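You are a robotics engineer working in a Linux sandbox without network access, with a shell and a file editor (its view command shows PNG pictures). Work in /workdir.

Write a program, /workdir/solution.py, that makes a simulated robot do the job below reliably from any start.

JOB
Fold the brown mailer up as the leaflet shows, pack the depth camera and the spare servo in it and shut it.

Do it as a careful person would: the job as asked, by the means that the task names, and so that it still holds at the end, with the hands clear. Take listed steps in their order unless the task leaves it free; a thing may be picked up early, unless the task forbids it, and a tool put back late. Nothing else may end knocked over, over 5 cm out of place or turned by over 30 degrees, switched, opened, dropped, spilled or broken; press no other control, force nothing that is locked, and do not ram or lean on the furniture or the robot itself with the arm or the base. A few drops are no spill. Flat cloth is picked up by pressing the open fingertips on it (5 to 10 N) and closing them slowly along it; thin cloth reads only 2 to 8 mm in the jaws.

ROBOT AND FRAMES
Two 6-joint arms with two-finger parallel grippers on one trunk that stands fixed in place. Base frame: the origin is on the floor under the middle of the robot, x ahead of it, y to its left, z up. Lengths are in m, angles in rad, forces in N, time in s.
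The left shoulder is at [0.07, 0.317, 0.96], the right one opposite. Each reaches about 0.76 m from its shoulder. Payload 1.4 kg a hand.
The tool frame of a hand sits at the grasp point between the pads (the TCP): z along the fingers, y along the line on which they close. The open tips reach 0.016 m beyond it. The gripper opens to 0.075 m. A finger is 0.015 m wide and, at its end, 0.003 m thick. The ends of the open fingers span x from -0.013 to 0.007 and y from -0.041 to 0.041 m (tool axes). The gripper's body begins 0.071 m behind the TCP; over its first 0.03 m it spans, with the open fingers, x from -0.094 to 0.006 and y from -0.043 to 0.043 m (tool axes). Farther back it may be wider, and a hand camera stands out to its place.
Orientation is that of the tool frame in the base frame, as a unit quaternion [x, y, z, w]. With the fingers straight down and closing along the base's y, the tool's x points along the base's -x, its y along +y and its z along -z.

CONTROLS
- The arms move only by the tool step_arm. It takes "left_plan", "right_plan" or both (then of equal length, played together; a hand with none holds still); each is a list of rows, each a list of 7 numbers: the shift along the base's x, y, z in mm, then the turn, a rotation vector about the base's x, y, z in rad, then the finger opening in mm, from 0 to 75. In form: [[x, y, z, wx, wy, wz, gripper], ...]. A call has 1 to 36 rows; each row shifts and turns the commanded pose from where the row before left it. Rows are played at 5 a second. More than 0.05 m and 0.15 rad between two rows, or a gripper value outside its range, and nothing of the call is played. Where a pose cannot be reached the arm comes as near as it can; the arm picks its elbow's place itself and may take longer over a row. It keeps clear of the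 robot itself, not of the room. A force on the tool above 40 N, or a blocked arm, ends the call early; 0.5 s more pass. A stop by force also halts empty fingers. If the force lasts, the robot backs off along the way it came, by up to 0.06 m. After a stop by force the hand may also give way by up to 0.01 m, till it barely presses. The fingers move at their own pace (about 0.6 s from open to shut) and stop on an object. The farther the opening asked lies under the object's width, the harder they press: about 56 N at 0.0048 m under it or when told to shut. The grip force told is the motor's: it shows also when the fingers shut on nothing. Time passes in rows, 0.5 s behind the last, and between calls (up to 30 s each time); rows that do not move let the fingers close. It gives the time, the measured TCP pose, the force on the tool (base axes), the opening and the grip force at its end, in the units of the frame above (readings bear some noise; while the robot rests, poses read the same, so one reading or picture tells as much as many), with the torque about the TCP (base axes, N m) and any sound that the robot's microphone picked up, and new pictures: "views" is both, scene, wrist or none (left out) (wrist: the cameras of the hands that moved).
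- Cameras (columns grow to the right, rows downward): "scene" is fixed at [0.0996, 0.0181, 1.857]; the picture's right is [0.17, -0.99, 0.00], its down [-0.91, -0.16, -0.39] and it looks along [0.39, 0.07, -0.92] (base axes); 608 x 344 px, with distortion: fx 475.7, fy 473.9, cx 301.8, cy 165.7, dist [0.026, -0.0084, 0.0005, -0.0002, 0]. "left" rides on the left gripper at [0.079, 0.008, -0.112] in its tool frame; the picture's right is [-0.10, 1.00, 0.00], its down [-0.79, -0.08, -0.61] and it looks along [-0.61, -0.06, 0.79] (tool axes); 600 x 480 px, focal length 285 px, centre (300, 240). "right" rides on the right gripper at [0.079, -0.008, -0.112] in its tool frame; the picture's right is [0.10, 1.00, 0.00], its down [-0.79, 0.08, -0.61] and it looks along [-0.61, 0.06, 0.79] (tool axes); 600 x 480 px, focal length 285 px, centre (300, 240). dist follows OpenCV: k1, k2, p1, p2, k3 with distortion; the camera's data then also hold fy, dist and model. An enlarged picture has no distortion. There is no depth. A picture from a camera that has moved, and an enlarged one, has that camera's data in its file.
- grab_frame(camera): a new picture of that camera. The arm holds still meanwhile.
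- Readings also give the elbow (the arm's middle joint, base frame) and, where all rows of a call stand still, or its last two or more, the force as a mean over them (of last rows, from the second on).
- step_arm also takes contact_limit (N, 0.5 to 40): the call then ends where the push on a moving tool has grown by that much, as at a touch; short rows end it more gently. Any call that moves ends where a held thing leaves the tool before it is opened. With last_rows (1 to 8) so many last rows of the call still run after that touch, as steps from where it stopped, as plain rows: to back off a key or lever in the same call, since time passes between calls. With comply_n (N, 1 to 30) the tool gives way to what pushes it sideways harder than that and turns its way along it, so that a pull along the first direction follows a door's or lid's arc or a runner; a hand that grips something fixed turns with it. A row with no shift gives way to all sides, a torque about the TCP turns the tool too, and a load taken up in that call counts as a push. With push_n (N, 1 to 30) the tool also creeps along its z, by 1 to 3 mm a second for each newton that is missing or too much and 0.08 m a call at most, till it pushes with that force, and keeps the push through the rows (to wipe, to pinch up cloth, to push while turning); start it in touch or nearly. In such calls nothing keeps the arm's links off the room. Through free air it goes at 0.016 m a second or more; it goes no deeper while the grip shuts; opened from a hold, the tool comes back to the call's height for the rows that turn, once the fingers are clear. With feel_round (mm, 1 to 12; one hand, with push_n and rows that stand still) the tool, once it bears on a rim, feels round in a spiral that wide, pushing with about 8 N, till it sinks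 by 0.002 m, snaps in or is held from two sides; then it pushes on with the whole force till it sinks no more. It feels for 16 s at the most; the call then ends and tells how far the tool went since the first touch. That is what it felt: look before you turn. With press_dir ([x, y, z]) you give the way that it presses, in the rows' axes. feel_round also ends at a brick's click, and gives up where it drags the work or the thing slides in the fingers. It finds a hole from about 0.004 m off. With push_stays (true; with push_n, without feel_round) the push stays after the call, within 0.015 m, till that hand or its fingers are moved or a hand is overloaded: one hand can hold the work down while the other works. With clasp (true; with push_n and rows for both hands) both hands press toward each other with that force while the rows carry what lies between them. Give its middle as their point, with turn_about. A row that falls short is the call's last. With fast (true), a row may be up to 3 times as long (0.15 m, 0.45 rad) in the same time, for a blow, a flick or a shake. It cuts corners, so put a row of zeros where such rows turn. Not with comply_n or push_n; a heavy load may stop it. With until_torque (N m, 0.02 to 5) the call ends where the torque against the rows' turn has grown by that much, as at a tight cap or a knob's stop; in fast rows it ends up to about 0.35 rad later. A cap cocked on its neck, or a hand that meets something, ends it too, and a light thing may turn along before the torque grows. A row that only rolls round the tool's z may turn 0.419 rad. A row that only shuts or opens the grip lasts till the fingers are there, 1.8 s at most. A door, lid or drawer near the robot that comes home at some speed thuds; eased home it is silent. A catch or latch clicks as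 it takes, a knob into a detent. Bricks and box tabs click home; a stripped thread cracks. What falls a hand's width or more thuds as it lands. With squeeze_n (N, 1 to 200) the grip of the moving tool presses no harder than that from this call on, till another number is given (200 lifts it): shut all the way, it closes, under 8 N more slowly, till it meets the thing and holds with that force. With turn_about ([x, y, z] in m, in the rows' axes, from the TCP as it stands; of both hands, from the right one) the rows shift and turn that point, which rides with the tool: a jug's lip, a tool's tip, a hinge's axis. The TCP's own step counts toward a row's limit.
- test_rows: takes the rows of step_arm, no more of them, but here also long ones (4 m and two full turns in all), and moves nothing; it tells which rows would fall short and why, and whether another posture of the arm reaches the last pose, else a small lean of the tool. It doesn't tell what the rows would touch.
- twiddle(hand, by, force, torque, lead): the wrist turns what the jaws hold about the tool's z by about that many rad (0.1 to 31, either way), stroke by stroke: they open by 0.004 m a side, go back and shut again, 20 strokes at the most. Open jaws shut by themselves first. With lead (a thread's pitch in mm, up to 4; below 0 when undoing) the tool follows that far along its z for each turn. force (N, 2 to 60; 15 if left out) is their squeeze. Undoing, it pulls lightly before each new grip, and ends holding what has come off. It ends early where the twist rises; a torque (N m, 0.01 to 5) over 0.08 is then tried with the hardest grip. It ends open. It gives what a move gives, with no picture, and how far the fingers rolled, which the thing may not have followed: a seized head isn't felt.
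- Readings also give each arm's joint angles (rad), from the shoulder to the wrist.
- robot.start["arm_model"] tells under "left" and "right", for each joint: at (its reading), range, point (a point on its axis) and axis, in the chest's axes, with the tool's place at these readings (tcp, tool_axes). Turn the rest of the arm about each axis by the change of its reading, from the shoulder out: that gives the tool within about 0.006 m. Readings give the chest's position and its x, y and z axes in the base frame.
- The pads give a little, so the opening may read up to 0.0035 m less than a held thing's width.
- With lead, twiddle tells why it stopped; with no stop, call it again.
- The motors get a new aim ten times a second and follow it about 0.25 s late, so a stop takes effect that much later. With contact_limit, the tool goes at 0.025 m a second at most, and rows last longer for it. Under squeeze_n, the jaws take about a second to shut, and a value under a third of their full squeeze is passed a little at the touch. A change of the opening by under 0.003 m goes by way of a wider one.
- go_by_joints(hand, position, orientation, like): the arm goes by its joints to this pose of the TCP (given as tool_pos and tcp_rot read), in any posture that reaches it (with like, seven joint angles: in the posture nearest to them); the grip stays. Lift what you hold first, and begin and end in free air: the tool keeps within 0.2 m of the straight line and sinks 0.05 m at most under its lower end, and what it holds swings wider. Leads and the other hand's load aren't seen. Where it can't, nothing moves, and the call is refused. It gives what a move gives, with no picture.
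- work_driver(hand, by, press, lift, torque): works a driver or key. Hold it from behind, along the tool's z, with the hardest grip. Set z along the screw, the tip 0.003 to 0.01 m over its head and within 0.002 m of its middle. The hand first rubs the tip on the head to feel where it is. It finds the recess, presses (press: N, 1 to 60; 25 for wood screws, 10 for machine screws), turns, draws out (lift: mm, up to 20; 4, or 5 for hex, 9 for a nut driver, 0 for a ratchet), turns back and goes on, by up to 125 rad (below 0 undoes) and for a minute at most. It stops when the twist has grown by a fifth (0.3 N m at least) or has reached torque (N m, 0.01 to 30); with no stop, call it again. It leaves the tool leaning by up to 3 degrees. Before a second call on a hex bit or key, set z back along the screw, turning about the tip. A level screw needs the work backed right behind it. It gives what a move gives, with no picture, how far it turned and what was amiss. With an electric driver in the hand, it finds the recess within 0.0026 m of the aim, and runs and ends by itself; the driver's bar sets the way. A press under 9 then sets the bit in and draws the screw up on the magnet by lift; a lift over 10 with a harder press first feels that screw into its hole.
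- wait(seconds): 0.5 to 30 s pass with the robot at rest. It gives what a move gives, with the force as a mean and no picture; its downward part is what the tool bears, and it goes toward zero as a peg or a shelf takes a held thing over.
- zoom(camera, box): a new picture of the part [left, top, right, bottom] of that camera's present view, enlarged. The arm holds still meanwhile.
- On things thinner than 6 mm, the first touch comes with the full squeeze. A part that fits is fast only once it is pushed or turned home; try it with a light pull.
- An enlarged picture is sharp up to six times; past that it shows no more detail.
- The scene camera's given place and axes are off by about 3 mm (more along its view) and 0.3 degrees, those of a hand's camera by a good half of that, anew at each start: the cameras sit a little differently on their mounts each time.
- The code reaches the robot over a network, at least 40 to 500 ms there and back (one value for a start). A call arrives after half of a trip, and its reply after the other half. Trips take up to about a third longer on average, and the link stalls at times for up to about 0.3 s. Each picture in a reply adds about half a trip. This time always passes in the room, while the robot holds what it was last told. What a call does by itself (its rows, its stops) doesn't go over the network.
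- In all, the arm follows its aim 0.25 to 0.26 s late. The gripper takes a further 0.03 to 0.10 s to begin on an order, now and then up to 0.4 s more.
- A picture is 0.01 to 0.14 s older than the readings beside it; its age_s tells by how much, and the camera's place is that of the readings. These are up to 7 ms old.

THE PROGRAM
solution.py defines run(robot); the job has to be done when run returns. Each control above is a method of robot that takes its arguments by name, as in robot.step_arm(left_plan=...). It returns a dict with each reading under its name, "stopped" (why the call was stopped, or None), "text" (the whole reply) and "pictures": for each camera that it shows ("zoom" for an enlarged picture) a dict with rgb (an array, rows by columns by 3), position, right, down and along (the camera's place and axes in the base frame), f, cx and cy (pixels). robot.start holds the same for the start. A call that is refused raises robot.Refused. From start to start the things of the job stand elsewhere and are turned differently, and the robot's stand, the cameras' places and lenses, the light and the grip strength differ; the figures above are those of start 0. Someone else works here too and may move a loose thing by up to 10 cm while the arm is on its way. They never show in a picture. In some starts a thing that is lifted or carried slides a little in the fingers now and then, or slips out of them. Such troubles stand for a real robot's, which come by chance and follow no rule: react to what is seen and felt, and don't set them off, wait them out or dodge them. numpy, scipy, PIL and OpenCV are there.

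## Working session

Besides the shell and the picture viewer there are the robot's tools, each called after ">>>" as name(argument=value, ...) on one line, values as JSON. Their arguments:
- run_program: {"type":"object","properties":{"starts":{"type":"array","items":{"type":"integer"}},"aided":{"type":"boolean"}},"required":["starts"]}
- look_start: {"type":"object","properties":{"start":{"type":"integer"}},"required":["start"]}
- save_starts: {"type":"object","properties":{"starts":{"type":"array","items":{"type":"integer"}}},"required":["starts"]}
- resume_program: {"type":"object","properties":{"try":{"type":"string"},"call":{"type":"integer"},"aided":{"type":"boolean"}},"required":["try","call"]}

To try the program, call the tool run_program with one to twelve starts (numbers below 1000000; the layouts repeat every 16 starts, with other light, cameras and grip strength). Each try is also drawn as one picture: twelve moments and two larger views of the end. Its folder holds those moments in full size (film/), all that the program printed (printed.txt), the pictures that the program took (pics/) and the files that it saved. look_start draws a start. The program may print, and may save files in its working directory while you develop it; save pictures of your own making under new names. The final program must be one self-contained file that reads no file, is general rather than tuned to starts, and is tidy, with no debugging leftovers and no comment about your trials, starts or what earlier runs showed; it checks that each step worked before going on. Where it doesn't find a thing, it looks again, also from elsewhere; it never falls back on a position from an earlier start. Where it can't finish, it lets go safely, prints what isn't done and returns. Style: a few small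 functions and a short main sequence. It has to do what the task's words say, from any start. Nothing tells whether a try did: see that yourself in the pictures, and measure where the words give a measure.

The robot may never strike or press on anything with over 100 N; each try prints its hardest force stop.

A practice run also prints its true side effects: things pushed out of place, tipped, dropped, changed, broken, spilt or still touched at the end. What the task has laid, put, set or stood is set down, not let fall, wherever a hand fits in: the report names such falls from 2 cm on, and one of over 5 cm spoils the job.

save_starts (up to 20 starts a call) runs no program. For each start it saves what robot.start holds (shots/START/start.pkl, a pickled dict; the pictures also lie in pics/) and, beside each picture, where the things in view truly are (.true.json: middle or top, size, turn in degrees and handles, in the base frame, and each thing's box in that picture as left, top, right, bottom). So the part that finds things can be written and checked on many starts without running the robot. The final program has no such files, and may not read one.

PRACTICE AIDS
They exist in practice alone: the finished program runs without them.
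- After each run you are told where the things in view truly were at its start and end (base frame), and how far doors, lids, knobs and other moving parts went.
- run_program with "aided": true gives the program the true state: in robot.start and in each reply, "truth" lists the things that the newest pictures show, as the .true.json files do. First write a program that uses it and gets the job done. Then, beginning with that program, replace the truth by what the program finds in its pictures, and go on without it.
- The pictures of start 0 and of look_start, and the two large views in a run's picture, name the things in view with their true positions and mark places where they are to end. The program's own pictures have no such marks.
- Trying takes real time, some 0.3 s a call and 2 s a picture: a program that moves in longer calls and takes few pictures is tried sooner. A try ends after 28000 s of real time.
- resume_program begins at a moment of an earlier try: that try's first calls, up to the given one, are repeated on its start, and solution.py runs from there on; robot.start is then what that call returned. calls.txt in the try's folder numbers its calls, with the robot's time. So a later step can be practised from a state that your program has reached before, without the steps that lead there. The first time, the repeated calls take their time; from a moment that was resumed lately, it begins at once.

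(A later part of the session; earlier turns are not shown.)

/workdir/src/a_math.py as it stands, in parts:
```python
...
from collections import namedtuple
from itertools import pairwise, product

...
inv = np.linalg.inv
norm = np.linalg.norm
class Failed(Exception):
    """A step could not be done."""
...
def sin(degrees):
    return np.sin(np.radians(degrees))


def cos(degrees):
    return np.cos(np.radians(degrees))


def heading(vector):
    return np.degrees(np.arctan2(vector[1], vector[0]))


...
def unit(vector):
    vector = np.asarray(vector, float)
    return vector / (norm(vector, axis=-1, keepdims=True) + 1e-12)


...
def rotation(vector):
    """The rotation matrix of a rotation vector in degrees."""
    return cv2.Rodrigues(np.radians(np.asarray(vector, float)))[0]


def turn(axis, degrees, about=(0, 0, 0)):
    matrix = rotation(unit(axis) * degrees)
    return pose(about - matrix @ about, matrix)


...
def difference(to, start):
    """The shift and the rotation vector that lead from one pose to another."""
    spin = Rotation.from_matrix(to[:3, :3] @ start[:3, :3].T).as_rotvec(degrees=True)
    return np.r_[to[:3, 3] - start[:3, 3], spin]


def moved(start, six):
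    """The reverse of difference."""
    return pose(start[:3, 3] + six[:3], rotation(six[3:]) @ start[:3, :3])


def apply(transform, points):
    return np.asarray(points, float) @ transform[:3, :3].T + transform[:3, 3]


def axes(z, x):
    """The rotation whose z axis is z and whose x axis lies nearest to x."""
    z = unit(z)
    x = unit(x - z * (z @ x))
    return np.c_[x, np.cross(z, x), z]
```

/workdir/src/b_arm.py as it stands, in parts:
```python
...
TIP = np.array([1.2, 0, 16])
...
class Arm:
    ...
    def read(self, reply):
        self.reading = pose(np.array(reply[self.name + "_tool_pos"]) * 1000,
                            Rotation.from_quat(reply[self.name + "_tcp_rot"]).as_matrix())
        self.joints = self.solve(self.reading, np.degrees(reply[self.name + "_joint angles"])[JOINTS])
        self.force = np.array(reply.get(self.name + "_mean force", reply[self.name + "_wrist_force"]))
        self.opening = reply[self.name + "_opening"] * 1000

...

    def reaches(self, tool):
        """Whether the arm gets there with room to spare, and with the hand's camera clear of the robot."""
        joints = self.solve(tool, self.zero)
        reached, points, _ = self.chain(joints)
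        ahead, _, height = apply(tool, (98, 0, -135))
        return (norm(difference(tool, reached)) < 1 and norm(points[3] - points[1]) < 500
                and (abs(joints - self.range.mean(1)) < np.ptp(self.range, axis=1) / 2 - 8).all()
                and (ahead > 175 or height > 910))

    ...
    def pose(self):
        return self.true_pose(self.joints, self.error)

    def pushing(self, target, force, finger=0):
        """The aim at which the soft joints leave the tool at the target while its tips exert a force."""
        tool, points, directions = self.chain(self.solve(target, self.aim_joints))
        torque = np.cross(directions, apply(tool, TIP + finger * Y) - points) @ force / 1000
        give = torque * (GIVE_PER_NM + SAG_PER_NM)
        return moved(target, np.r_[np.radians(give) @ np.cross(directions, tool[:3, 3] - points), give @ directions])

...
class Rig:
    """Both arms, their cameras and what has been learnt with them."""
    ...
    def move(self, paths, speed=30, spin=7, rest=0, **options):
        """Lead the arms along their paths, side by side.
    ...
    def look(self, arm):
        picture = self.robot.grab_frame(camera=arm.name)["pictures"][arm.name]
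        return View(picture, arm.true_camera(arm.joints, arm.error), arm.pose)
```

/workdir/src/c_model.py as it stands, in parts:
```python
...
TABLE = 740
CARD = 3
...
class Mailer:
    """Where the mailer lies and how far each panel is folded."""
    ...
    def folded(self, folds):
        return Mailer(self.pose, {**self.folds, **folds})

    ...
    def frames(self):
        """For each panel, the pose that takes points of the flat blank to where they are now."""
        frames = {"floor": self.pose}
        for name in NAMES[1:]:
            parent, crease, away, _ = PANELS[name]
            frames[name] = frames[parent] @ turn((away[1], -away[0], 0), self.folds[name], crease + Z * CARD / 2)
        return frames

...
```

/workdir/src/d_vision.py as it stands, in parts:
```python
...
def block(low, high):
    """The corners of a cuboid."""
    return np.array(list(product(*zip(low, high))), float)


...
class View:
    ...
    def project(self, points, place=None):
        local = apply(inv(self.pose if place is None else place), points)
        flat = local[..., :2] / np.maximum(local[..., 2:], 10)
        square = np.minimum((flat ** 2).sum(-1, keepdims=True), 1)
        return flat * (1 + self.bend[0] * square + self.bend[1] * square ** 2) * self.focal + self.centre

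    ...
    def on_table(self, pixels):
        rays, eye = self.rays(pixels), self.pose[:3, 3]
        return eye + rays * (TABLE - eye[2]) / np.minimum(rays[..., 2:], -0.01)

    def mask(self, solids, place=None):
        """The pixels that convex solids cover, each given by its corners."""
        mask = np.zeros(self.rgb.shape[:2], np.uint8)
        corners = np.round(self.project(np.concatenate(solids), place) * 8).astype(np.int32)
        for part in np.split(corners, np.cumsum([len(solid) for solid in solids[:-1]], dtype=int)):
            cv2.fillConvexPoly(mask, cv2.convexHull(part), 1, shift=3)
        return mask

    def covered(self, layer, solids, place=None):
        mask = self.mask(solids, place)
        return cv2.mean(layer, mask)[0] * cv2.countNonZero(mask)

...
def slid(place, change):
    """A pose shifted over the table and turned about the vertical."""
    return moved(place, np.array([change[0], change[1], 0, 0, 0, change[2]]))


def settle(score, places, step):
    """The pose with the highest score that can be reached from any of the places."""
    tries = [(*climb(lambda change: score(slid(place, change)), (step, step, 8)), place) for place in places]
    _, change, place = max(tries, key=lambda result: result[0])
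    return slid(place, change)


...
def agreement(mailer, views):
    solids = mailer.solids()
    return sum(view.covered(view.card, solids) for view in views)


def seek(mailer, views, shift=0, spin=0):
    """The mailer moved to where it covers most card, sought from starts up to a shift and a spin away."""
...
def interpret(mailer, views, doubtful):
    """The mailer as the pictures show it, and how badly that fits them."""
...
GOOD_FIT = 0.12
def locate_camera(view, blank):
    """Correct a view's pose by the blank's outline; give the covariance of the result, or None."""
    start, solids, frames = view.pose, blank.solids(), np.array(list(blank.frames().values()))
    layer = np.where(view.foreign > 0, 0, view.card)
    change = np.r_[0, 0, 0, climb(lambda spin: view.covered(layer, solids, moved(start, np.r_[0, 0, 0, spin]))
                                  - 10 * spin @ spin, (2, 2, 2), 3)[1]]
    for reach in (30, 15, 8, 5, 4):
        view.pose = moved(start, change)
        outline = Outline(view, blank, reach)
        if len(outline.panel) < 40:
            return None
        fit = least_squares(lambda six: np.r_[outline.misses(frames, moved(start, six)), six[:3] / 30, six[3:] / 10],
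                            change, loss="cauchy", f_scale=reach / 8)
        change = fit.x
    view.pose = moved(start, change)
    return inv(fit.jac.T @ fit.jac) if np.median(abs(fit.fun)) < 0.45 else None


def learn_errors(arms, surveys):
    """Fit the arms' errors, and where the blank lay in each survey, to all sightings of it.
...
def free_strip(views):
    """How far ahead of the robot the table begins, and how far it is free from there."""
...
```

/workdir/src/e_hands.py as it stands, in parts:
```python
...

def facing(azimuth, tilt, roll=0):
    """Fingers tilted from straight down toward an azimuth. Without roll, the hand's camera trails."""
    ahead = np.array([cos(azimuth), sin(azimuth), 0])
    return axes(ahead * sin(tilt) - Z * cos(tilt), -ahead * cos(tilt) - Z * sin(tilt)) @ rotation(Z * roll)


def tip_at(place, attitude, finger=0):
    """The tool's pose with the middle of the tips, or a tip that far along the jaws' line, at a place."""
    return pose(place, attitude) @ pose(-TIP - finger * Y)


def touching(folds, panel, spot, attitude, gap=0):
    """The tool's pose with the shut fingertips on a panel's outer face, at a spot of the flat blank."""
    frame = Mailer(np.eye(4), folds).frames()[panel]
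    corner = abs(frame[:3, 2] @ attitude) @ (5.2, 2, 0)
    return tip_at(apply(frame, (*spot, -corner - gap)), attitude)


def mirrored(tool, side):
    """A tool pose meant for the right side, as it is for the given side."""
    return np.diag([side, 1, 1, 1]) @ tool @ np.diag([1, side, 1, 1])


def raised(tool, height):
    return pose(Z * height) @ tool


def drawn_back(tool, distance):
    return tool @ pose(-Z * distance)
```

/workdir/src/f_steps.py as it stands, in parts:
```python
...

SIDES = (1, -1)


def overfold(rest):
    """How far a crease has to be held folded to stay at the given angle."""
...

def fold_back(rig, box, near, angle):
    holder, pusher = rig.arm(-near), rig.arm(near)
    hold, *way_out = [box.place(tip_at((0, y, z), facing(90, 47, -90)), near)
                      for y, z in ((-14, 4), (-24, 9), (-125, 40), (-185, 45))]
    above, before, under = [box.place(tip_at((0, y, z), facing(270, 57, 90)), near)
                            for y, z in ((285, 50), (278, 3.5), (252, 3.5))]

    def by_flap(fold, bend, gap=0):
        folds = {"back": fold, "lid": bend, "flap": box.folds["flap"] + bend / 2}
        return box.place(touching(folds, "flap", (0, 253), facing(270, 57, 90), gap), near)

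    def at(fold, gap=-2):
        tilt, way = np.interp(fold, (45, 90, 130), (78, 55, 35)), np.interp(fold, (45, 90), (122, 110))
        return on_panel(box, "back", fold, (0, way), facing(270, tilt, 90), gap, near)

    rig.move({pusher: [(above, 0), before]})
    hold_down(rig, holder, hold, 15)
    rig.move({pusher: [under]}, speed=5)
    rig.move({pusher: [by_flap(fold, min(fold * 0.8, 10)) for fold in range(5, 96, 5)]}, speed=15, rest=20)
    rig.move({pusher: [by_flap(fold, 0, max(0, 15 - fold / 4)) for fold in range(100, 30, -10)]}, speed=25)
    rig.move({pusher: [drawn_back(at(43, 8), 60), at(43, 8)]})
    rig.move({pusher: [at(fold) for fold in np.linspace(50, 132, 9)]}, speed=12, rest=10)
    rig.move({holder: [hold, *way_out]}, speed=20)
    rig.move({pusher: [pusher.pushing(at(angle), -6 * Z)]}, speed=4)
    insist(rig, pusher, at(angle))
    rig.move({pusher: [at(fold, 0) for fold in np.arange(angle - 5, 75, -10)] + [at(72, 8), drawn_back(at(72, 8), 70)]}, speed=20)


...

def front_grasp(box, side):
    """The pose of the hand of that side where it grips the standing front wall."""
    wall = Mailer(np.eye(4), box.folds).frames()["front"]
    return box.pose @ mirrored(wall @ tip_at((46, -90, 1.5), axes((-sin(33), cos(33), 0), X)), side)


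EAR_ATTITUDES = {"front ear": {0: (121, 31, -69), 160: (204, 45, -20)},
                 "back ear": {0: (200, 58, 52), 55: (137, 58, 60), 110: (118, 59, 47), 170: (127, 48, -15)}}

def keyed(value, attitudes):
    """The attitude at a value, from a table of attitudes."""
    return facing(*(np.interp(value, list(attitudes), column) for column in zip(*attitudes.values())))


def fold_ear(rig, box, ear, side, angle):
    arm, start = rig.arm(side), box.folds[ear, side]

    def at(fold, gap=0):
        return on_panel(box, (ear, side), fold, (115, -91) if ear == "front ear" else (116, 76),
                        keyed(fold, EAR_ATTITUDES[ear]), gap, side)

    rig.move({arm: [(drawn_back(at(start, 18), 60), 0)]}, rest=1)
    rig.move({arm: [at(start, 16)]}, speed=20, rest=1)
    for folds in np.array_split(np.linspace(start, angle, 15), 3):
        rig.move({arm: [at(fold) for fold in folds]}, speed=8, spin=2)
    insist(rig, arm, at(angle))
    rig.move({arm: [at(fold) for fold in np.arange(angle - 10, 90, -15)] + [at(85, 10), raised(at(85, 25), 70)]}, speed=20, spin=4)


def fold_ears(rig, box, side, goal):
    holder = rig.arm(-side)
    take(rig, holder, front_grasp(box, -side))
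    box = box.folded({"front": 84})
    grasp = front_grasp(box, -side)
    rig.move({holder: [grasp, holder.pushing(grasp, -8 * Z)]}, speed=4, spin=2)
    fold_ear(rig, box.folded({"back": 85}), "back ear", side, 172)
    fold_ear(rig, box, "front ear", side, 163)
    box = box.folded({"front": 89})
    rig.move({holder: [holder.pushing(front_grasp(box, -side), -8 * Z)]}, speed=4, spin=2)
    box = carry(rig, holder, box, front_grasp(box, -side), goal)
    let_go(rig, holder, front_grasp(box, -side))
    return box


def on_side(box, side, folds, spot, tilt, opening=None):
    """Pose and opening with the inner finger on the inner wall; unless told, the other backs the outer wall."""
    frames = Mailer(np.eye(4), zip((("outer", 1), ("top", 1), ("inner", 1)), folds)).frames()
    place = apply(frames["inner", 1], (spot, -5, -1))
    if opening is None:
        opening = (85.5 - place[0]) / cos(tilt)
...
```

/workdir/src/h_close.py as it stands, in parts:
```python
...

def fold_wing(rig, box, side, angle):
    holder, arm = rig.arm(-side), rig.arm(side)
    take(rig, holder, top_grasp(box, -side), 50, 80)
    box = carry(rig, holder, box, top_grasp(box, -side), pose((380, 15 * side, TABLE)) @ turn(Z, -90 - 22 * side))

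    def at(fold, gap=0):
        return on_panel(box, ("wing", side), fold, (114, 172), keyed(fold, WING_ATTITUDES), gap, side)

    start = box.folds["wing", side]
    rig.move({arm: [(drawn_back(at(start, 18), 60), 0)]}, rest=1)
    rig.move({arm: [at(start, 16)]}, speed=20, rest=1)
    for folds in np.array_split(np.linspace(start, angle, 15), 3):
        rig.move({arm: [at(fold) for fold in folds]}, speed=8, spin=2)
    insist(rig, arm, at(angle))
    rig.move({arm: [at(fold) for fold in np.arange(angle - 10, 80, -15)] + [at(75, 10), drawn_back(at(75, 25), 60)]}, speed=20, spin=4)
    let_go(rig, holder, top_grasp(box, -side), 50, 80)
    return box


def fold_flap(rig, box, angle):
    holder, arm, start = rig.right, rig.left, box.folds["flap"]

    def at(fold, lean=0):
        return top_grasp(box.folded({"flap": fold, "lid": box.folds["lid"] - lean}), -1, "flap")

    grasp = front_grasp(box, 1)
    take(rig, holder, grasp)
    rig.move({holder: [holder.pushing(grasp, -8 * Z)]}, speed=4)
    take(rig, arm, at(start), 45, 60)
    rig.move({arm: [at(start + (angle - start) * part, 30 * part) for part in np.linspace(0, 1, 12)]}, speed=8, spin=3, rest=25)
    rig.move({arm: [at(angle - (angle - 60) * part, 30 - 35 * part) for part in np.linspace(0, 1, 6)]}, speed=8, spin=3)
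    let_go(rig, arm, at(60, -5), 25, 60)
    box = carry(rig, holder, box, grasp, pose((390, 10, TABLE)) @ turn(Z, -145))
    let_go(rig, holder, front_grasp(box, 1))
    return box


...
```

```bash
cd /workdir && grep -h "   at " runs/038*/log.txt runs/040*/log.txt runs/043*/log.txt runs/046*/log.txt runs/051*/log.txt | cut -c1-170; sed -n '/CK fl/,$p' runs/051*/log.txt | cut -c1-150
```

```text
   at [371.  86.] -167 flap=19 B=86 F=15 LB=-11 RB=-11
   at [374.  78.] -172 flap=19 B=84 F=91 LB=-11 LF=-32 RB=-11 RF=-32
   at [421.  -3.] -117 flap=11 B=84 F=90 LB=-11 LF=-32 RB=-11 RF=-32
   at [431.   0.] -64 flap=11 B=69 F=86 LB=-10 LF=-32 RB=-11 RF=95
   at [397.   6.] -91 flap=11 B=71 F=87 LB=95 LF=97 RB=95 RF=95
   at [415.   2.] -92 flap=11 B=78 F=87 LB=95 LF=96 RB=95 RF=95 Ro=48 Rt=1 Ri=1
   at [423.   8.] -92 flap=11 B=81 F=87 LB=95 LF=96 Lo=48 Lt=1 Li=1 RB=95 RF=95 Ro=48 Rt=1 Ri=1
   at [424.  88.] -95 lid=5 flap=12 B=87 F=85 LB=94 LF=96 Lo=46 Lt=1 Li=1 RB=95 RF=95 Ro=48 Rt=1 Ri=1
   at [421.  89.] -95 lid=5 flap=12 B=87 F=86 LB=89 LF=89 Lo=52 Lt=58 Li=34 Rw=-3 RB=95 RF=95 Ro=51 Rt=1 Ri=1
   at [422.  11.] -93 flap=11 B=91 F=87 LB=95 LF=96 Lo=48 Lt=1 Li=1 RB=90 RF=90 Ro=90 Rt=82 Ri=97
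   at [424.  11.] -93 flap=11 B=88 F=87 LB=89 LF=90 Lo=90 Lt=82 Li=97 RB=89 RF=89 Ro=90 Rt=82 Ri=97
   at [428.  13.] -92 lid=1 flap=20 B=82 F=87 LB=90 LF=89 Lo=90 Lt=82 Li=97 RB=90 RF=89 Ro=90 Rt=82 Ri=97
   at [381. -17.] -68 lid=1 flap=10 B=82 F=87 Lw=90 LB=90 LF=89 Lo=90 Lt=82 Li=97 RB=90 RF=89 Ro=90 Rt=82 Ri=97
   at [380.  17.] -112 lid=1 flap=10 B=82 F=87 Lw=90 LB=90 LF=89 Lo=90 Lt=82 Li=97 Rw=90 RB=90 RF=89 Ro=90 Rt=82 Ri=97
   at [398.   4.] -123 lid=-4 flap=57 B=82 F=88 Lw=90 LB=90 LF=89 Lo=90 Lt=82 Li=97 Rw=90 RB=90 RF=89 Ro=90 Rt=82 Ri=97
   at [399.   4.] -126 lid=50 flap=62 B=91 F=88 Lw=90 LB=90 LF=89 Lo=90 Lt=82 Li=97 Rw=90 RB=90 RF=89 Ro=90 Rt=82 Ri=97
   at [392.  12.] -144 lid=-6 flap=62 B=82 F=88 Lw=90 LB=90 LF=89 Lo=90 Lt=82 Li=97 Rw=90 RB=90 RF=89 Ro=90 Rt=82 Ri=97
   at [394.  13.] -144 lid=-6 flap=92 B=91 F=88 Lw=90 LB=90 LF=89 Lo=90 Lt=82 Li=97 Rw=90 RB=90 RF=89 Ro=90 Rt=82 Ri=97
377 == CK fl t=832
378 shut_lid r(-1 101 85)g72.0 l(2 70 202)
379 shut_lid l(-3 -15 136) r(-1 56 93)g70.0 d(1 -2 0) B=91 flap=105 lid=17
380 shut_lid l(-0 -32 105) r(-2 38 87)g70.0 flap=113 lid=32
381 shut_lid l(-0 -39 87) r(-5 32 84)g70.0 flap=115 lid=44
382 shut_lid l(-0 -43 73) r(-4 28 80)g70.0 flap=114 lid=54
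383 shut_lid l(1 -49 58) r(-4 25 75)g70.0 flap=108 lid=63
384 shut_lid r(-5 23 74)g70.0 d(-2 1 0) flap=105 lid=68
385 shut_lid l(-0 -76 131) flap=103
386 shut_lid r(-4 21 66)g70.0 flap=96 lid=82
387 shut_lid r(-5 22 64)g70.0 flap=92 lid=87
388 shut_lid r(41 39 127)g70.0
389 observe r(163 157 172)g73.9 l(-97 -205 170)
392 snap
   at [394.  13.] -144 lid=-6 flap=92 B=91 F=88 Lw=90 LB=90 LF=89 Lo=90 Lt=82 Li=97 Rw=90 RB=90 RF=89 Ro=90 Rt=82 Ri=97
393 == CK sh t=874
end t=874
```

```bash
cd /workdir && git init -q 2>/dev/null; mv src/f_steps.py src/g_steps.py && python3 - <<'E'
s=open('src/g_steps.py').read()
a=s.index('SIDES = ');b=s.index('def fold_back')
s=s[:a]+'''KINKS = {"front": ((-22, -44), -Y, 67.8), "flap": ((0, 203), Y, 63)}


def kink(rig, box, near, panel):
    """Pinch a flat panel from behind its crease to its edge and roll the hand, so that the edge stays off the table."""
    spot, away, width = KINKS[panel]
    arm, attitude = rig.arm(near * away[1]), facing(180, 5)
    finger = -np.sign(attitude[:, 1] @ away)

    def at(height, roll, opening=width, force=0):
        pivot, offset = np.array([*spot, CARD + height]), finger * opening / 2
        tool = box.place(turn(np.cross(away, Z), roll, pivot) @ tip_at(pivot, attitude, offset), near)
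        return arm.pushing(tool, -force * Z, near * offset)

    rig.move({arm: [(at(60, -2, 74), 74), at(5, -2, 74)]}, rest=2)
    rig.move({arm: [at(-2, -2.5, 74)]}, speed=3, rest=2)
    rig.move({arm: [(at(-2, -2.5), width - 1)]}, rest=4, squeeze_n=12)
    rig.move({arm: [at(-1, -2.8, force=20)]}, speed=3, rest=1)
    rig.move({arm: [(arm.aim, 45)]}, rest=3)
    for rolls in ((1, 4, 8, 12), (16, 20, 25), (30, 35, 40)):
        rig.move({arm: [at(-1, roll, force=20) for roll in rolls]})
    rig.move({arm: [(arm.aim, 75)]}, rest=2)
    rig.move({arm: [at(0, 40, 70), at(10, 40, 70), at(70, 10, 75)]}, speed=15, squeeze_n=200)


'''+s[b:]
a=s.index('def front_grasp');b=s.index('EAR_ATTITUDES =')
s=s[:a]+s[b:]
a=s.index('def keyed');b=s.index('def fold_ear(')
s=s[:a]+s[b:]
open('src/g_steps.py','w').write(s)

s=open('src/e_hands.py').read()
s=s.replace('def facing(','SIDES = (1, -1)\n\n\ndef facing(',1)
s+='''

def keyed(value, attitudes):
    """The attitude at a value, from a table of attitudes."""
    return facing(*(np.interp(value, list(attitudes), column) for column in zip(*attitudes.values())))


def on_panel(box, panel, angle, spot, attitude, gap=0, side=1):
    """The tool's pose on a panel folded to an angle. Paired panels are described for the right side."""
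    right = (panel[0], 1) if isinstance(panel, tuple) else panel
    return box.place(touching({**box.mirrored(side).folds, right: angle}, right, spot, attitude, gap), side)


def lid_grasp(box, side):
    """The pose of the hand of that side where it grips the standing lid."""
    lid = Mailer(np.eye(4), box.folds).frames()["lid"]
    lean = rotation(X * max(0, 82 - box.folds["back"] - box.folds["lid"]))
    return box.pose @ mirrored(lid @ tip_at((56, 186, 1.5), lean @ axes((-sin(48), -cos(48), 0), X)), side)


def front_grasp(box, side):
    """The pose of the hand of that side where it grips the standing front wall."""
    wall = Mailer(np.eye(4), box.folds).frames()["front"]
    return box.pose @ mirrored(wall @ tip_at((46, -90, 1.5), axes((-sin(33), cos(33), 0), X)), side)


def aside(side):
    """Where a hand is out of the way and overlooks the middle of the table."""
    return tip_at((310, -side * 270, TABLE + 240), facing(side * 60, 22))


def ready(box, side):
    """Where a hand waits beside the mailer, with its camera on it."""
    return tip_at(box.middle() + (0, -side * 190, 200), facing(side * 80, 27))


# ---------------------------------------------------------------- small moves

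def observe(rig, box, doubtful=()):
    """The mailer as both hands' cameras see it, starting from what is expected."""
    for offset in ((0, 0, 0), (-60, 0, 40), (30, 0, 60)):
        rig.move({rig.arm(side): [(pose(offset) @ ready(box, side), 75)] for side in SIDES}, rest=3)
        seen, misfit = interpret(box, [rig.look(arm) for arm in rig.arms], doubtful)
        if misfit < GOOD_FIT:
            return seen
    raise Failed("the mailer can't be made out")


def hold_down(rig, arm, tool, force):
    rig.move({arm: [(drawn_back(tool, 95), 0), drawn_back(tool, 30), raised(tool, 5)]}, rest=1)
    rig.move({arm: [tool, arm.pushing(tool, -force * Z)]}, speed=5, rest=1)


def take(rig, arm, tool, opening=30, approach=50):
    rig.move({arm: [(drawn_back(tool, approach), opening), drawn_back(tool, 15), tool]}, rest=1)
    rig.move({arm: [(tool, 0)]}, rest=4)
    if not 1 < arm.opening < 8:
        raise Failed("the hand has missed the card")


def let_go(rig, arm, tool, opening=30, retreat=50):
    rig.move({arm: [tool, (tool, opening)]}, speed=5, rest=2)
    rig.move({arm: [drawn_back(tool, retreat)]}, speed=20)


def insist(rig, arm, tool):
    """Make up for what the soft joints have given, and stay till the crease has set."""
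    for rest in (1, 1, 15):
        lag = difference(tool, arm.pose)
        rig.move({arm: [moved(arm.aim, lag * min(1, 6 / norm(lag[:3])))]}, speed=4, rest=rest)


def carry(rig, arm, box, tool, goal):
    """Slide the gripped mailer to the goal."""
    way, grasp = difference(goal, box.pose), inv(box.pose) @ tool
    rig.move({arm: [raised(moved(box.pose, way * part) @ grasp, 5) for part in np.linspace(0, 1, 16)]}, speed=12)
    rig.move({arm: [goal @ grasp]}, speed=5)
    return Mailer(goal, box.folds)


def set_down(rig, arm, tool):
    """Lower what the hand holds till it bears on something, and leave it there."""
    with suppress(Failed):
        rig.move({arm: [tool]}, speed=3, rest=2, contact_limit=14)
    rig.move({arm: [(arm.aim, min(arm.opening + 8, 75))]}, rest=3)


def back_off(rig):
    """Let go of whatever the hands hold or press on, and draw them out."""
    for arm in sorted(rig.arms, key=lambda arm: 1 < arm.opening < 8):
        if arm.grip == 0 and arm.opening > 14:
            set_down(rig, arm, raised(arm.pose, TABLE + 7 - apply(arm.pose, TIP)[2]))
        with suppress(Failed):
            rig.move({arm: [(arm.pose, min(arm.opening + 20 * (1 < arm.opening < 25), 75))]}, speed=5, rest=3, squeeze_n=200)
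        if arm.pose[2, 3] < TABLE + 205:
            with suppress(Failed):
                rig.move({arm: [drawn_back(arm.aim, 70), raised(drawn_back(arm.aim, 70), 30)]}, speed=12)
'''
open('src/e_hands.py','w').write(s)
s=open('src/a_math.py').read()
s=s.replace('from itertools','from contextlib import suppress\nfrom itertools')
open('src/a_math.py','w').write(s)
E
cat > src/f_items.py <<'E'


# ---------------------------------------------------------------- the things to pack

# An item's frame has x along the way that the hand faces it. slot is its pose in the mailer.
Item = namedtuple("Item", "name side parts purple_parts hold width slot tilt")
SERVO = Item("servo", -1, [block((-18.5, -20, 0), (16.5, 20, 20)), block((7, -27, 1), (10, 27, 19))],
             [block((-9.5, -20, 0), (5.5, 20, 20))], (-8, 0, 7), 40, pose((-24, 25, CARD)) @ turn(Z, 90), 42)
CAMERA = Item("depth camera", 1, [block((-45, -16, 0), (45, 16, 18))],
              [], (0, 0, 6), 32, pose((20, -14, CARD)) @ turn(Z, 180), 12)
ITEMS = (SERVO, CAMERA)


def match(view, item, places):
    """The item's pose that fits the picture best, sought from the places, or None if even that fits badly."""
    def solids(place, parts=item.parts):
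        return [apply(place, part) for part in parts]

    def score(place):
        bands = solids(place, item.purple_parts)
        return view.covered(view.foreign, solids(place)) + sum(view.covered(view.purple, [band]) for band in bands)

    place = settle(score, places, 8)
    inside = view.mask(solids(place)) > 0
    whole = (abs(view.project(solids(place)[0]) - view.centre) < view.centre).all() and view.clear[inside].mean() > 0.8
    if whole and view.misfit(view.foreign, solids(place)) < 0.2:
        return place if ((view.purple[inside] > 0).mean() > 0.08) == bool(item.purple_parts) else None


def spot(view, item):
    """The item's pose on the table, if the picture shows it."""
    patches = cv2.morphologyEx((view.foreign > 0).astype(np.uint8), cv2.MORPH_OPEN, np.ones((5, 5)))
    _, _, stats, centres = cv2.connectedComponentsWithStats(patches)
    for area, point in zip(stats[1:, cv2.CC_STAT_AREA], view.on_table(centres[1:])):
        if 600 < area * (apply(inv(view.pose), point)[2] / view.focal[0]) ** 2 < 6500 and 150 < point[0] < 900:
            place = match(view, item, [pose(point) @ turn(Z, yaw) for yaw in range(0, 360, 45)])
            if place is not None:
                return place


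def point_at(rig, side, point):
    """A view of a point on the table from the hand of that side."""
    arm = rig.arm(side)
    way = point[:2] - arm.points[0, :2]
    tool = drawn_back(tip_at(point, facing(heading(way), np.interp(norm(way), (300, 700), (5, 40)))), 235)
    rig.move({arm: [(tool, 75)], rig.arm(-side): [aside(-side)]}, rest=3)
    return rig.look(arm)


def find(rig, item):
    for x, y in ((420, 350), (400, 180), (600, 330), (580, 130), (480, 480), (300, 400), (720, 300), (330, 60)):
        place = spot(point_at(rig, item.side, np.array([x, -item.side * y, TABLE])), item)
        if place is not None:
            return place
    raise Failed(f"the {item.name} is nowhere to be seen")


def check_grip(arm, item):
    if arm.opening < 14:
        raise Failed(f"the {item.name} is not in the hand")


def pick_up(rig, item, place, grasp):
    """Look at the item once more from close by, grip it and raise it a little."""
    arm = rig.arm(item.side)
    rig.move({arm: [(raised(drawn_back(place @ grasp, 95), 15), 75)]}, rest=3)
    place = match(rig.look(arm), item, [place])
    if place is None or not arm.reaches(place @ grasp, 3):
        raise Failed(f"the {item.name} is no longer where it was")
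    tool = place @ grasp
    rig.move({arm: [(raised(tool, 45), item.width + 24), raised(tool, 22)]}, rest=1)
    rig.move({arm: [tool]}, speed=6, rest=1)
    rig.move({arm: [(tool, 0)]}, rest=4)
    rig.move({arm: [raised(tool, 14)]}, speed=6, rest=1)
    check_grip(arm, item)


def grasps(item, tilts):
    return [tip_at(item.hold, facing(azimuth, tilt)) for tilt in tilts for azimuth in (0, 180)]


def parking_place(rig, item, place, box):
    """A patch of bare table at the item's end of it, away from the mailer."""
    x, y = max(rig.free_strip[0] + 85, 380), max(425, 295 - item.side * box.middle()[1])
    points = [np.array([x + ahead, -item.side * (y + out), TABLE]) for ahead in (0, 70, 140) for out in (0, -30, 50)]
    view = point_at(rig, item.side, points[0])
    itself = view.mask([apply(place, item.parts[0] * (1.4, 1.8, 1))])
    taken = np.maximum(view.foreign, view.card).clip(0) * (1 - itself)
    for point in points:
        if view.covered(taken, [block(point - (60, 40, 0), point + (60, 40, 0))]) < 80:
            return pose(point)
    raise Failed(f"there is no free place for the {item.name}")


def park(rig, item, place, box):
    """Carry the item, close over the table, to where it is out of the way and handy for packing."""
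    arm, site = rig.arm(item.side), parking_place(rig, item, place, box)
    for yaw, grasp in product((0, -50), grasps(item, (15, 30, 45))):
        start, end = place @ grasp, site @ turn(Z, yaw) @ grasp
        if arm.reaches(start) and arm.reaches(end):
            break
    else:
        raise Failed(f"the {item.name} is out of reach")
    pick_up(rig, item, place, grasp)
    start = arm.aim
    way = np.r_[end[:2, 3] - start[:2, 3], heading(end[:, 2]) - heading(start[:, 2])]
    rig.move({arm: [slid(start, way * part) for part in np.linspace(0.125, 1, 8)]}, speed=20, spin=5, rest=1)
    check_grip(arm, item)
    set_down(rig, arm, end)
    rig.move({arm: [raised(end, 30), raised(end, 130)]}, speed=20)


def in_the_way(place, box):
    return abs(place[1, 3]) < 385 or norm(place[:3, 3] - box.middle()) < 260


def put_aside(rig, box, item):
    """Park the item if it is in the way. Tells whether it was found out of the way already."""
    place = find(rig, item)
    if in_the_way(place, box):
        park(rig, item, place, box)
    return not in_the_way(place, box)


def lies_inside(rig, box, item):
    arm = rig.arm(item.side)
    over = [box.place(tip_at((x, -28, 135), facing(180, 10)), item.side) for x in (130, 0)]
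    rig.move({arm: [(tool, 75) for tool in over]}, rest=3)
    place = match(rig.look(arm), item, [slid(box.pose @ item.slot, (0, 0, yaw)) for yaw in (0, -30, 30)])
    rig.move({arm: [over[0]]})
    return place is not None and (abs(apply(inv(box.pose), place[:3, 3])[:2]) < (60, 38)).all()


def pack(rig, box, item):
    """Lay the item in the mailer. Tells whether it is seen there."""
    arm, place = rig.arm(item.side), find(rig, item)
    grasp = tip_at(item.hold, facing(0, item.tilt))
    if not item.purple_parts and place[0, 0] < 0:
        place = place @ turn(Z, 180)
    if in_the_way(place, box) or not arm.reaches(place @ grasp):
        park(rig, item, place, box)
        return False
    pick_up(rig, item, place, grasp)
    end = box.pose @ item.slot @ grasp
    above = raised(drawn_back(end, 20), 62)
    rig.move({arm: [raised(pose(-item.side * 190 * Y) @ end, 14), raised(pose(-item.side * 170 * Y) @ end, 80), above]},
             speed=20, spin=5, rest=1)
    check_grip(arm, item)
    rig.move({arm: [raised(drawn_back(end, 4), 12)]}, speed=8)
    set_down(rig, arm, end)
    rig.move({arm: [raised(above, 25)]}, speed=12)
    return lies_inside(rig, box, item)
E
cat > src/f_layout.py <<'E'


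# ---------------------------------------------------------------- laying the mailer out

# Places of the right hand's tips from the blank's middle, with azimuth, tilt and roll.
SURVEY = [((-20, -170, 80), 80, 55, -80), ((-40, -130, 150), 0, 15, 0), ((-20, -170, 110), 60, 5, 0),
          ((0, -190, 200), 80, 27, 0), ((20, -170, 190), 100, 48, 0), ((-50, -140, 100), 35, 40, 30),
          ((40, -150, 160), 120, 35, 20), ((10, -150, 110), 90, 45, 80)]


def find_blank(rig):
    for ahead in (0, 80, -40):
        rig.move({rig.arm(side): [(pose(ahead * X) @ aside(side), 75)] for side in SIDES}, rest=3)
        views = [rig.look(arm) for arm in rig.arms]
        blank = seek(Mailer(pose((450, 50, TABLE))), views, 250, 180)
        if agreement(blank, views) > 0.5 * sum(view.covered(view.clear, blank.solids()) for view in views) > 5000:
            return blank
    raise Failed("the mailer is nowhere to be seen")


def survey(rig, blank):
    """Look at the flat blank from many sides, and learn from it how far the arms' readings are off."""
    for _ in range(3):
        sightings, views = [], []
        for offset, azimuth, tilt, roll in SURVEY:
            goals = {rig.arm(side): tip_at(blank.middle() + np.multiply(offset, (1, side, 1)),
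                                           facing(side * azimuth, tilt, side * roll)) for side in SIDES}
            arms = [arm for arm in goals if arm.reaches(goals[arm])]
            rig.move({arm: [(goals[arm] if arm in arms else arm.aim, 75)] for arm in goals}, speed=40, rest=3)
            for arm in arms:
                view = rig.look(arm)
                if (weight := locate_camera(view, blank)) is not None:
                    sightings.append((arm, arm.joints, inv(blank.pose) @ view.pose, weight))
                    views.append(view)
        if min(sum(sighting[0] is arm for sighting in sightings) for arm in rig.arms) >= 3:
            place, misses = learn_errors(rig.arms, rig.surveys + [(blank.pose, sightings)])
            if np.percentile(misses, 80) < 5:
                for view in views:
                    view.pose = place @ inv(blank.pose) @ view.pose
                rig.surveys.append((place, sightings))
                rig.free_strip = free_strip(views)
                return observe(rig, Mailer(place))
        blank = find_blank(rig)
    raise Failed("the views of the mailer don't agree")


def drag(rig, blank, goal):
    """Press on the blank with both hands and slide it; with one, unturned, if the other doesn't reach it."""
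    middle, shift = blank.middle() + CARD * Z, Mailer(goal).middle() - blank.middle()
    spin = np.clip(difference(goal, blank.pose)[5], -50, 50)
    spots = {rig.arm(side): -side * 88 * Y for side in SIDES}

    def at(arm, part, height=0):
        way = middle + spots[arm] - arm.points[0]
        attitude = facing(heading(way), np.interp(norm(way[:2]), (490, 580), (13, 35)))
        return tip_at(middle + shift * part + rotation(Z * spin * (part - 0.5)) @ spots[arm] + Z * height, attitude)

    def sliding(arm, part, friction=0.4):
        course = unit(at(arm, part + 0.01)[:3, 3] - at(arm, part)[:3, 3])
        return arm.pushing(at(arm, part), 7 * (friction * course - Z))

    if any(norm((middle + spots[arm] - arm.points[0])[:2]) > 490 for arm in spots):
        spots, spin = {rig.arm(-middle[1]): 40 * unit(shift)}, 0
    rig.move({arm: [(at(arm, 0, 50), 0), at(arm, 0, 7)] for arm in spots}, rest=1)
    rig.move({arm: [sliding(arm, 0, 0)] for arm in spots}, speed=3, rest=1)
    idle = {rig.arm(side): [aside(side)] for side in SIDES if rig.arm(side) not in spots}
    if idle:
        rig.move(idle)
    rig.move({arm: [sliding(arm, part) for part in np.linspace(0.1, 1, 10)] for arm in spots}, speed=12)
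    rig.move({arm: [at(arm, 1), at(arm, 1, 4), at(arm, 1, 60)] for arm in spots})
    return Mailer(pose(shift) @ turn(Z, spin, middle) @ blank.pose, blank.folds)


def shift_by_hand(rig, box, goal):
    """Grip the standing lid or, once its wings are in the way, the front wall, and carry the mailer to the goal."""
    side = 1 if goal[0, 0] + box.pose[0, 0] < 0 else -1
    grasp, *room = (front_grasp, 30, 50) if box.folds["wing", side] > 30 else (lid_grasp, 50, 70)
    take(rig, rig.arm(side), grasp(box, side), *room)
    box = carry(rig, rig.arm(side), box, grasp(box, side), goal)
    let_go(rig, rig.arm(side), grasp(box, side), *room)
    return box


def bring(rig, box, goal):
    """Bring the mailer to the goal, unless it is near enough."""
    for _ in range(7):
        way, flat = difference(goal, box.pose), box.folds["back"] < 30
        if norm(way[:3]) < (14 if flat else 28) and abs(way[5]) < (5 if flat else 10):
            return box
        box = observe(rig, (drag if flat else shift_by_hand)(rig, box, goal))
    raise Failed("the mailer doesn't get to its place")
E
cat > src/i_main.py <<'E'


# ---------------------------------------------------------------- the job

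# folds tells, for each panel that a step moves, the least angle that will do and the usual one.
Step = namedtuple("Step", "title station action arguments folds")


def station(rig, x, y, yaw, room):
    """A pose for the mailer about x ahead, well on the table and with that much room beyond it."""
    near, far = rig.free_strip
    return pose((max(min(x, far - room), near + 78), y, TABLE)) @ turn(Z, yaw)


def flat_station(rig, near):
    """Where the blank lies with its lid toward the hand of the near side."""
    return station(rig, 385, 80 * near, -90 - 90 * near, 235)


def tray_steps(rig, near):
    flat, square = flat_station(rig, near), station(rig, 385, 0, -90, 215)
    askew = {side: station(rig, 420, 0, -90 - 26 * side, 180) for side in SIDES}

    def ears(wall, usual):
        return {(wall + " ear", side): (-90, usual) for side in SIDES}

    yield Step("lift the front wall", flat, kink, (near, "front"), {"front": (8, 16)})
    yield Step("lift the tuck flap", flat, kink, (near, "flap"), {"flap": (8, 16)})
    yield Step("fold the back wall", flat, fold_back, (near, 144), {"back": (72, 85), **ears("back", -11)})
    yield Step("fold the front wall", flat, fold_front, (near, 157), {"front": (82, 91), **ears("front", -30)})
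    for side, after in ((near, askew[-near]), (-near, square)):
        yield Step("fold the ears", askew[side], fold_ears, (side, after),
                   {"back": (55, 70), ("back ear", side): (85, 95), ("front ear", side): (85, 95)})
    for side in SIDES:
        yield Step("raise the side walls", square, raise_side, (side,), {"back": (55, 79), ("outer", side): (35, 48)})
    for side in SIDES:
        yield Step("roll the side walls in", station(rig, 410, 0, -90, 200), roll_side, (side,),
                   {("outer", side): (80, 90), ("top", side): (60, 82), ("inner", side): (70, 97)})


def lid_steps(rig):
    for side in (-1, 1):
        yield Step("fold the lid's wings", None, fold_wing, (side, 152, station(rig, 380, 15 * side, -90 - 22 * side, 220)),
                   {("wing", side): (82, 90)})
    shutting = station(rig, 390, 10, -145, 210)
    yield Step("fold the tuck flap", station(rig, 380, 15, -112, 220), fold_flap, (110, shutting), {"flap": (48, 62)})
    yield Step("shut the lid", shutting, shut_lid, (), {"back": (80, 91), "lid": (80, 87), "flap": (80, 92)})


def persist(rig, attempt, tries=4):
    """Repeat an attempt till it tells of success."""
    trouble = "it doesn't stay as it should"
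    for _ in range(tries):
        try:
            if attempt():
                return
        except Failed as failure:
            trouble = failure
            back_off(rig)
    raise Failed(trouble)


class Job:
    """The mailer as last seen, and the steps that change it."""

    def __init__(self, rig):
        self.rig, self.box, self.near, self.title = rig, None, 1, "find the mailer"

    def lay_out(self):
        rig = self.rig
        self.box = survey(rig, find_blank(rig))
        self.near = 1 if self.box.pose[0, 0] < 0 else -1
        self.title = "make room for folding"
        for item in ITEMS:
            persist(rig, lambda: put_aside(rig, self.box, item), 6)
        self.box = observe(rig, self.box)
        self.do(Step("lay the mailer out", flat_station(rig, self.near), survey, (), {}))

    def do(self, step):
        def attempt():
            nonlocal seen
            if not seen:
                self.box = observe(self.rig, self.box, step.folds)
            seen = False
            if step.station is not None:
                self.box = bring(self.rig, self.box, step.station)
            expected = step.action(self.rig, self.box, *step.arguments) or self.box
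            self.box = observe(self.rig, expected.folded({name: usual for name, (_, usual) in step.folds.items()}), step.folds)
            seen = True
            return all(self.box.folds[name] >= least for name, (least, _) in step.folds.items())

        self.title, seen = step.title, True
        persist(self.rig, attempt)

    def pack(self, item):
        def attempt():
            self.box = bring(self.rig, observe(self.rig, self.box), station(self.rig, 390, 0, -125, 200))
            return pack(self.rig, self.box, item)

        self.title = f"pack the {item.name}"
        persist(self.rig, attempt, 7)
        self.box = observe(self.rig, self.box)


def run(robot):
    job = Job(Rig(robot))
    try:
        job.lay_out()
        for step in tray_steps(job.rig, job.near):
            job.do(step)
        for item in ITEMS:
            job.pack(item)
        for step in lid_steps(job.rig):
            job.do(step)
        print("The mailer is folded, packed and shut.")
    except (Failed, robot.Refused) as trouble:
        print(f"Not done: could not {job.title} ({trouble}); the later steps are left undone.")
        back_off(job.rig)
E
python3 - <<'E'
s=open('/workdir/src/b_arm.py').read()
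s=s.replace("def reaches(self, tool):","def reaches(self, tool, spare=8):").replace("norm(points[3] - points[1]) < 500","norm(points[3] - points[1]) < 516 - 2 * spare").replace("/ 2 - 8).all()","/ 2 - spare).all()").replace("(ahead > 175 or height > 910)","(ahead > 165 + spare or height > 900 + spare)")
open('/workdir/src/b_arm.py','w').write(s)
s=open('/workdir/src/d_vision.py').read()
s=s.replace('''give the covariance of the result, or None."""''','''give the matrix that weighs errors of that pose, or None."""''')
s=s.replace('''    return inv(fit.jac.T @ fit.jac) if np.median(abs(fit.fun)) < 0.45 else None''','''    covariance = inv(fit.jac.T @ fit.jac) + np.diag([0.5, 0.5, 0.5, 0.12, 0.12, 0.12]) ** 2
    return inv(np.linalg.cholesky(covariance)) if np.median(abs(fit.fun)) < 0.45 else None''')
open('/workdir/src/d_vision.py','w').write(s)
s=open('/workdir/src/h_close.py').read()
s=s.replace("def fold_wing(rig, box, side, angle):","def fold_wing(rig, box, side, angle, goal):").replace("pose((380, 15 * side, TABLE)) @ turn(Z, -90 - 22 * side))","goal)")
s=s.replace("def fold_flap(rig, box, angle):","def fold_flap(rig, box, angle, goal):").replace("pose((390, 10, TABLE)) @ turn(Z, -145))","goal)")
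open('/workdir/src/h_close.py','w').write(s)
E
```

```text
(no output)
```

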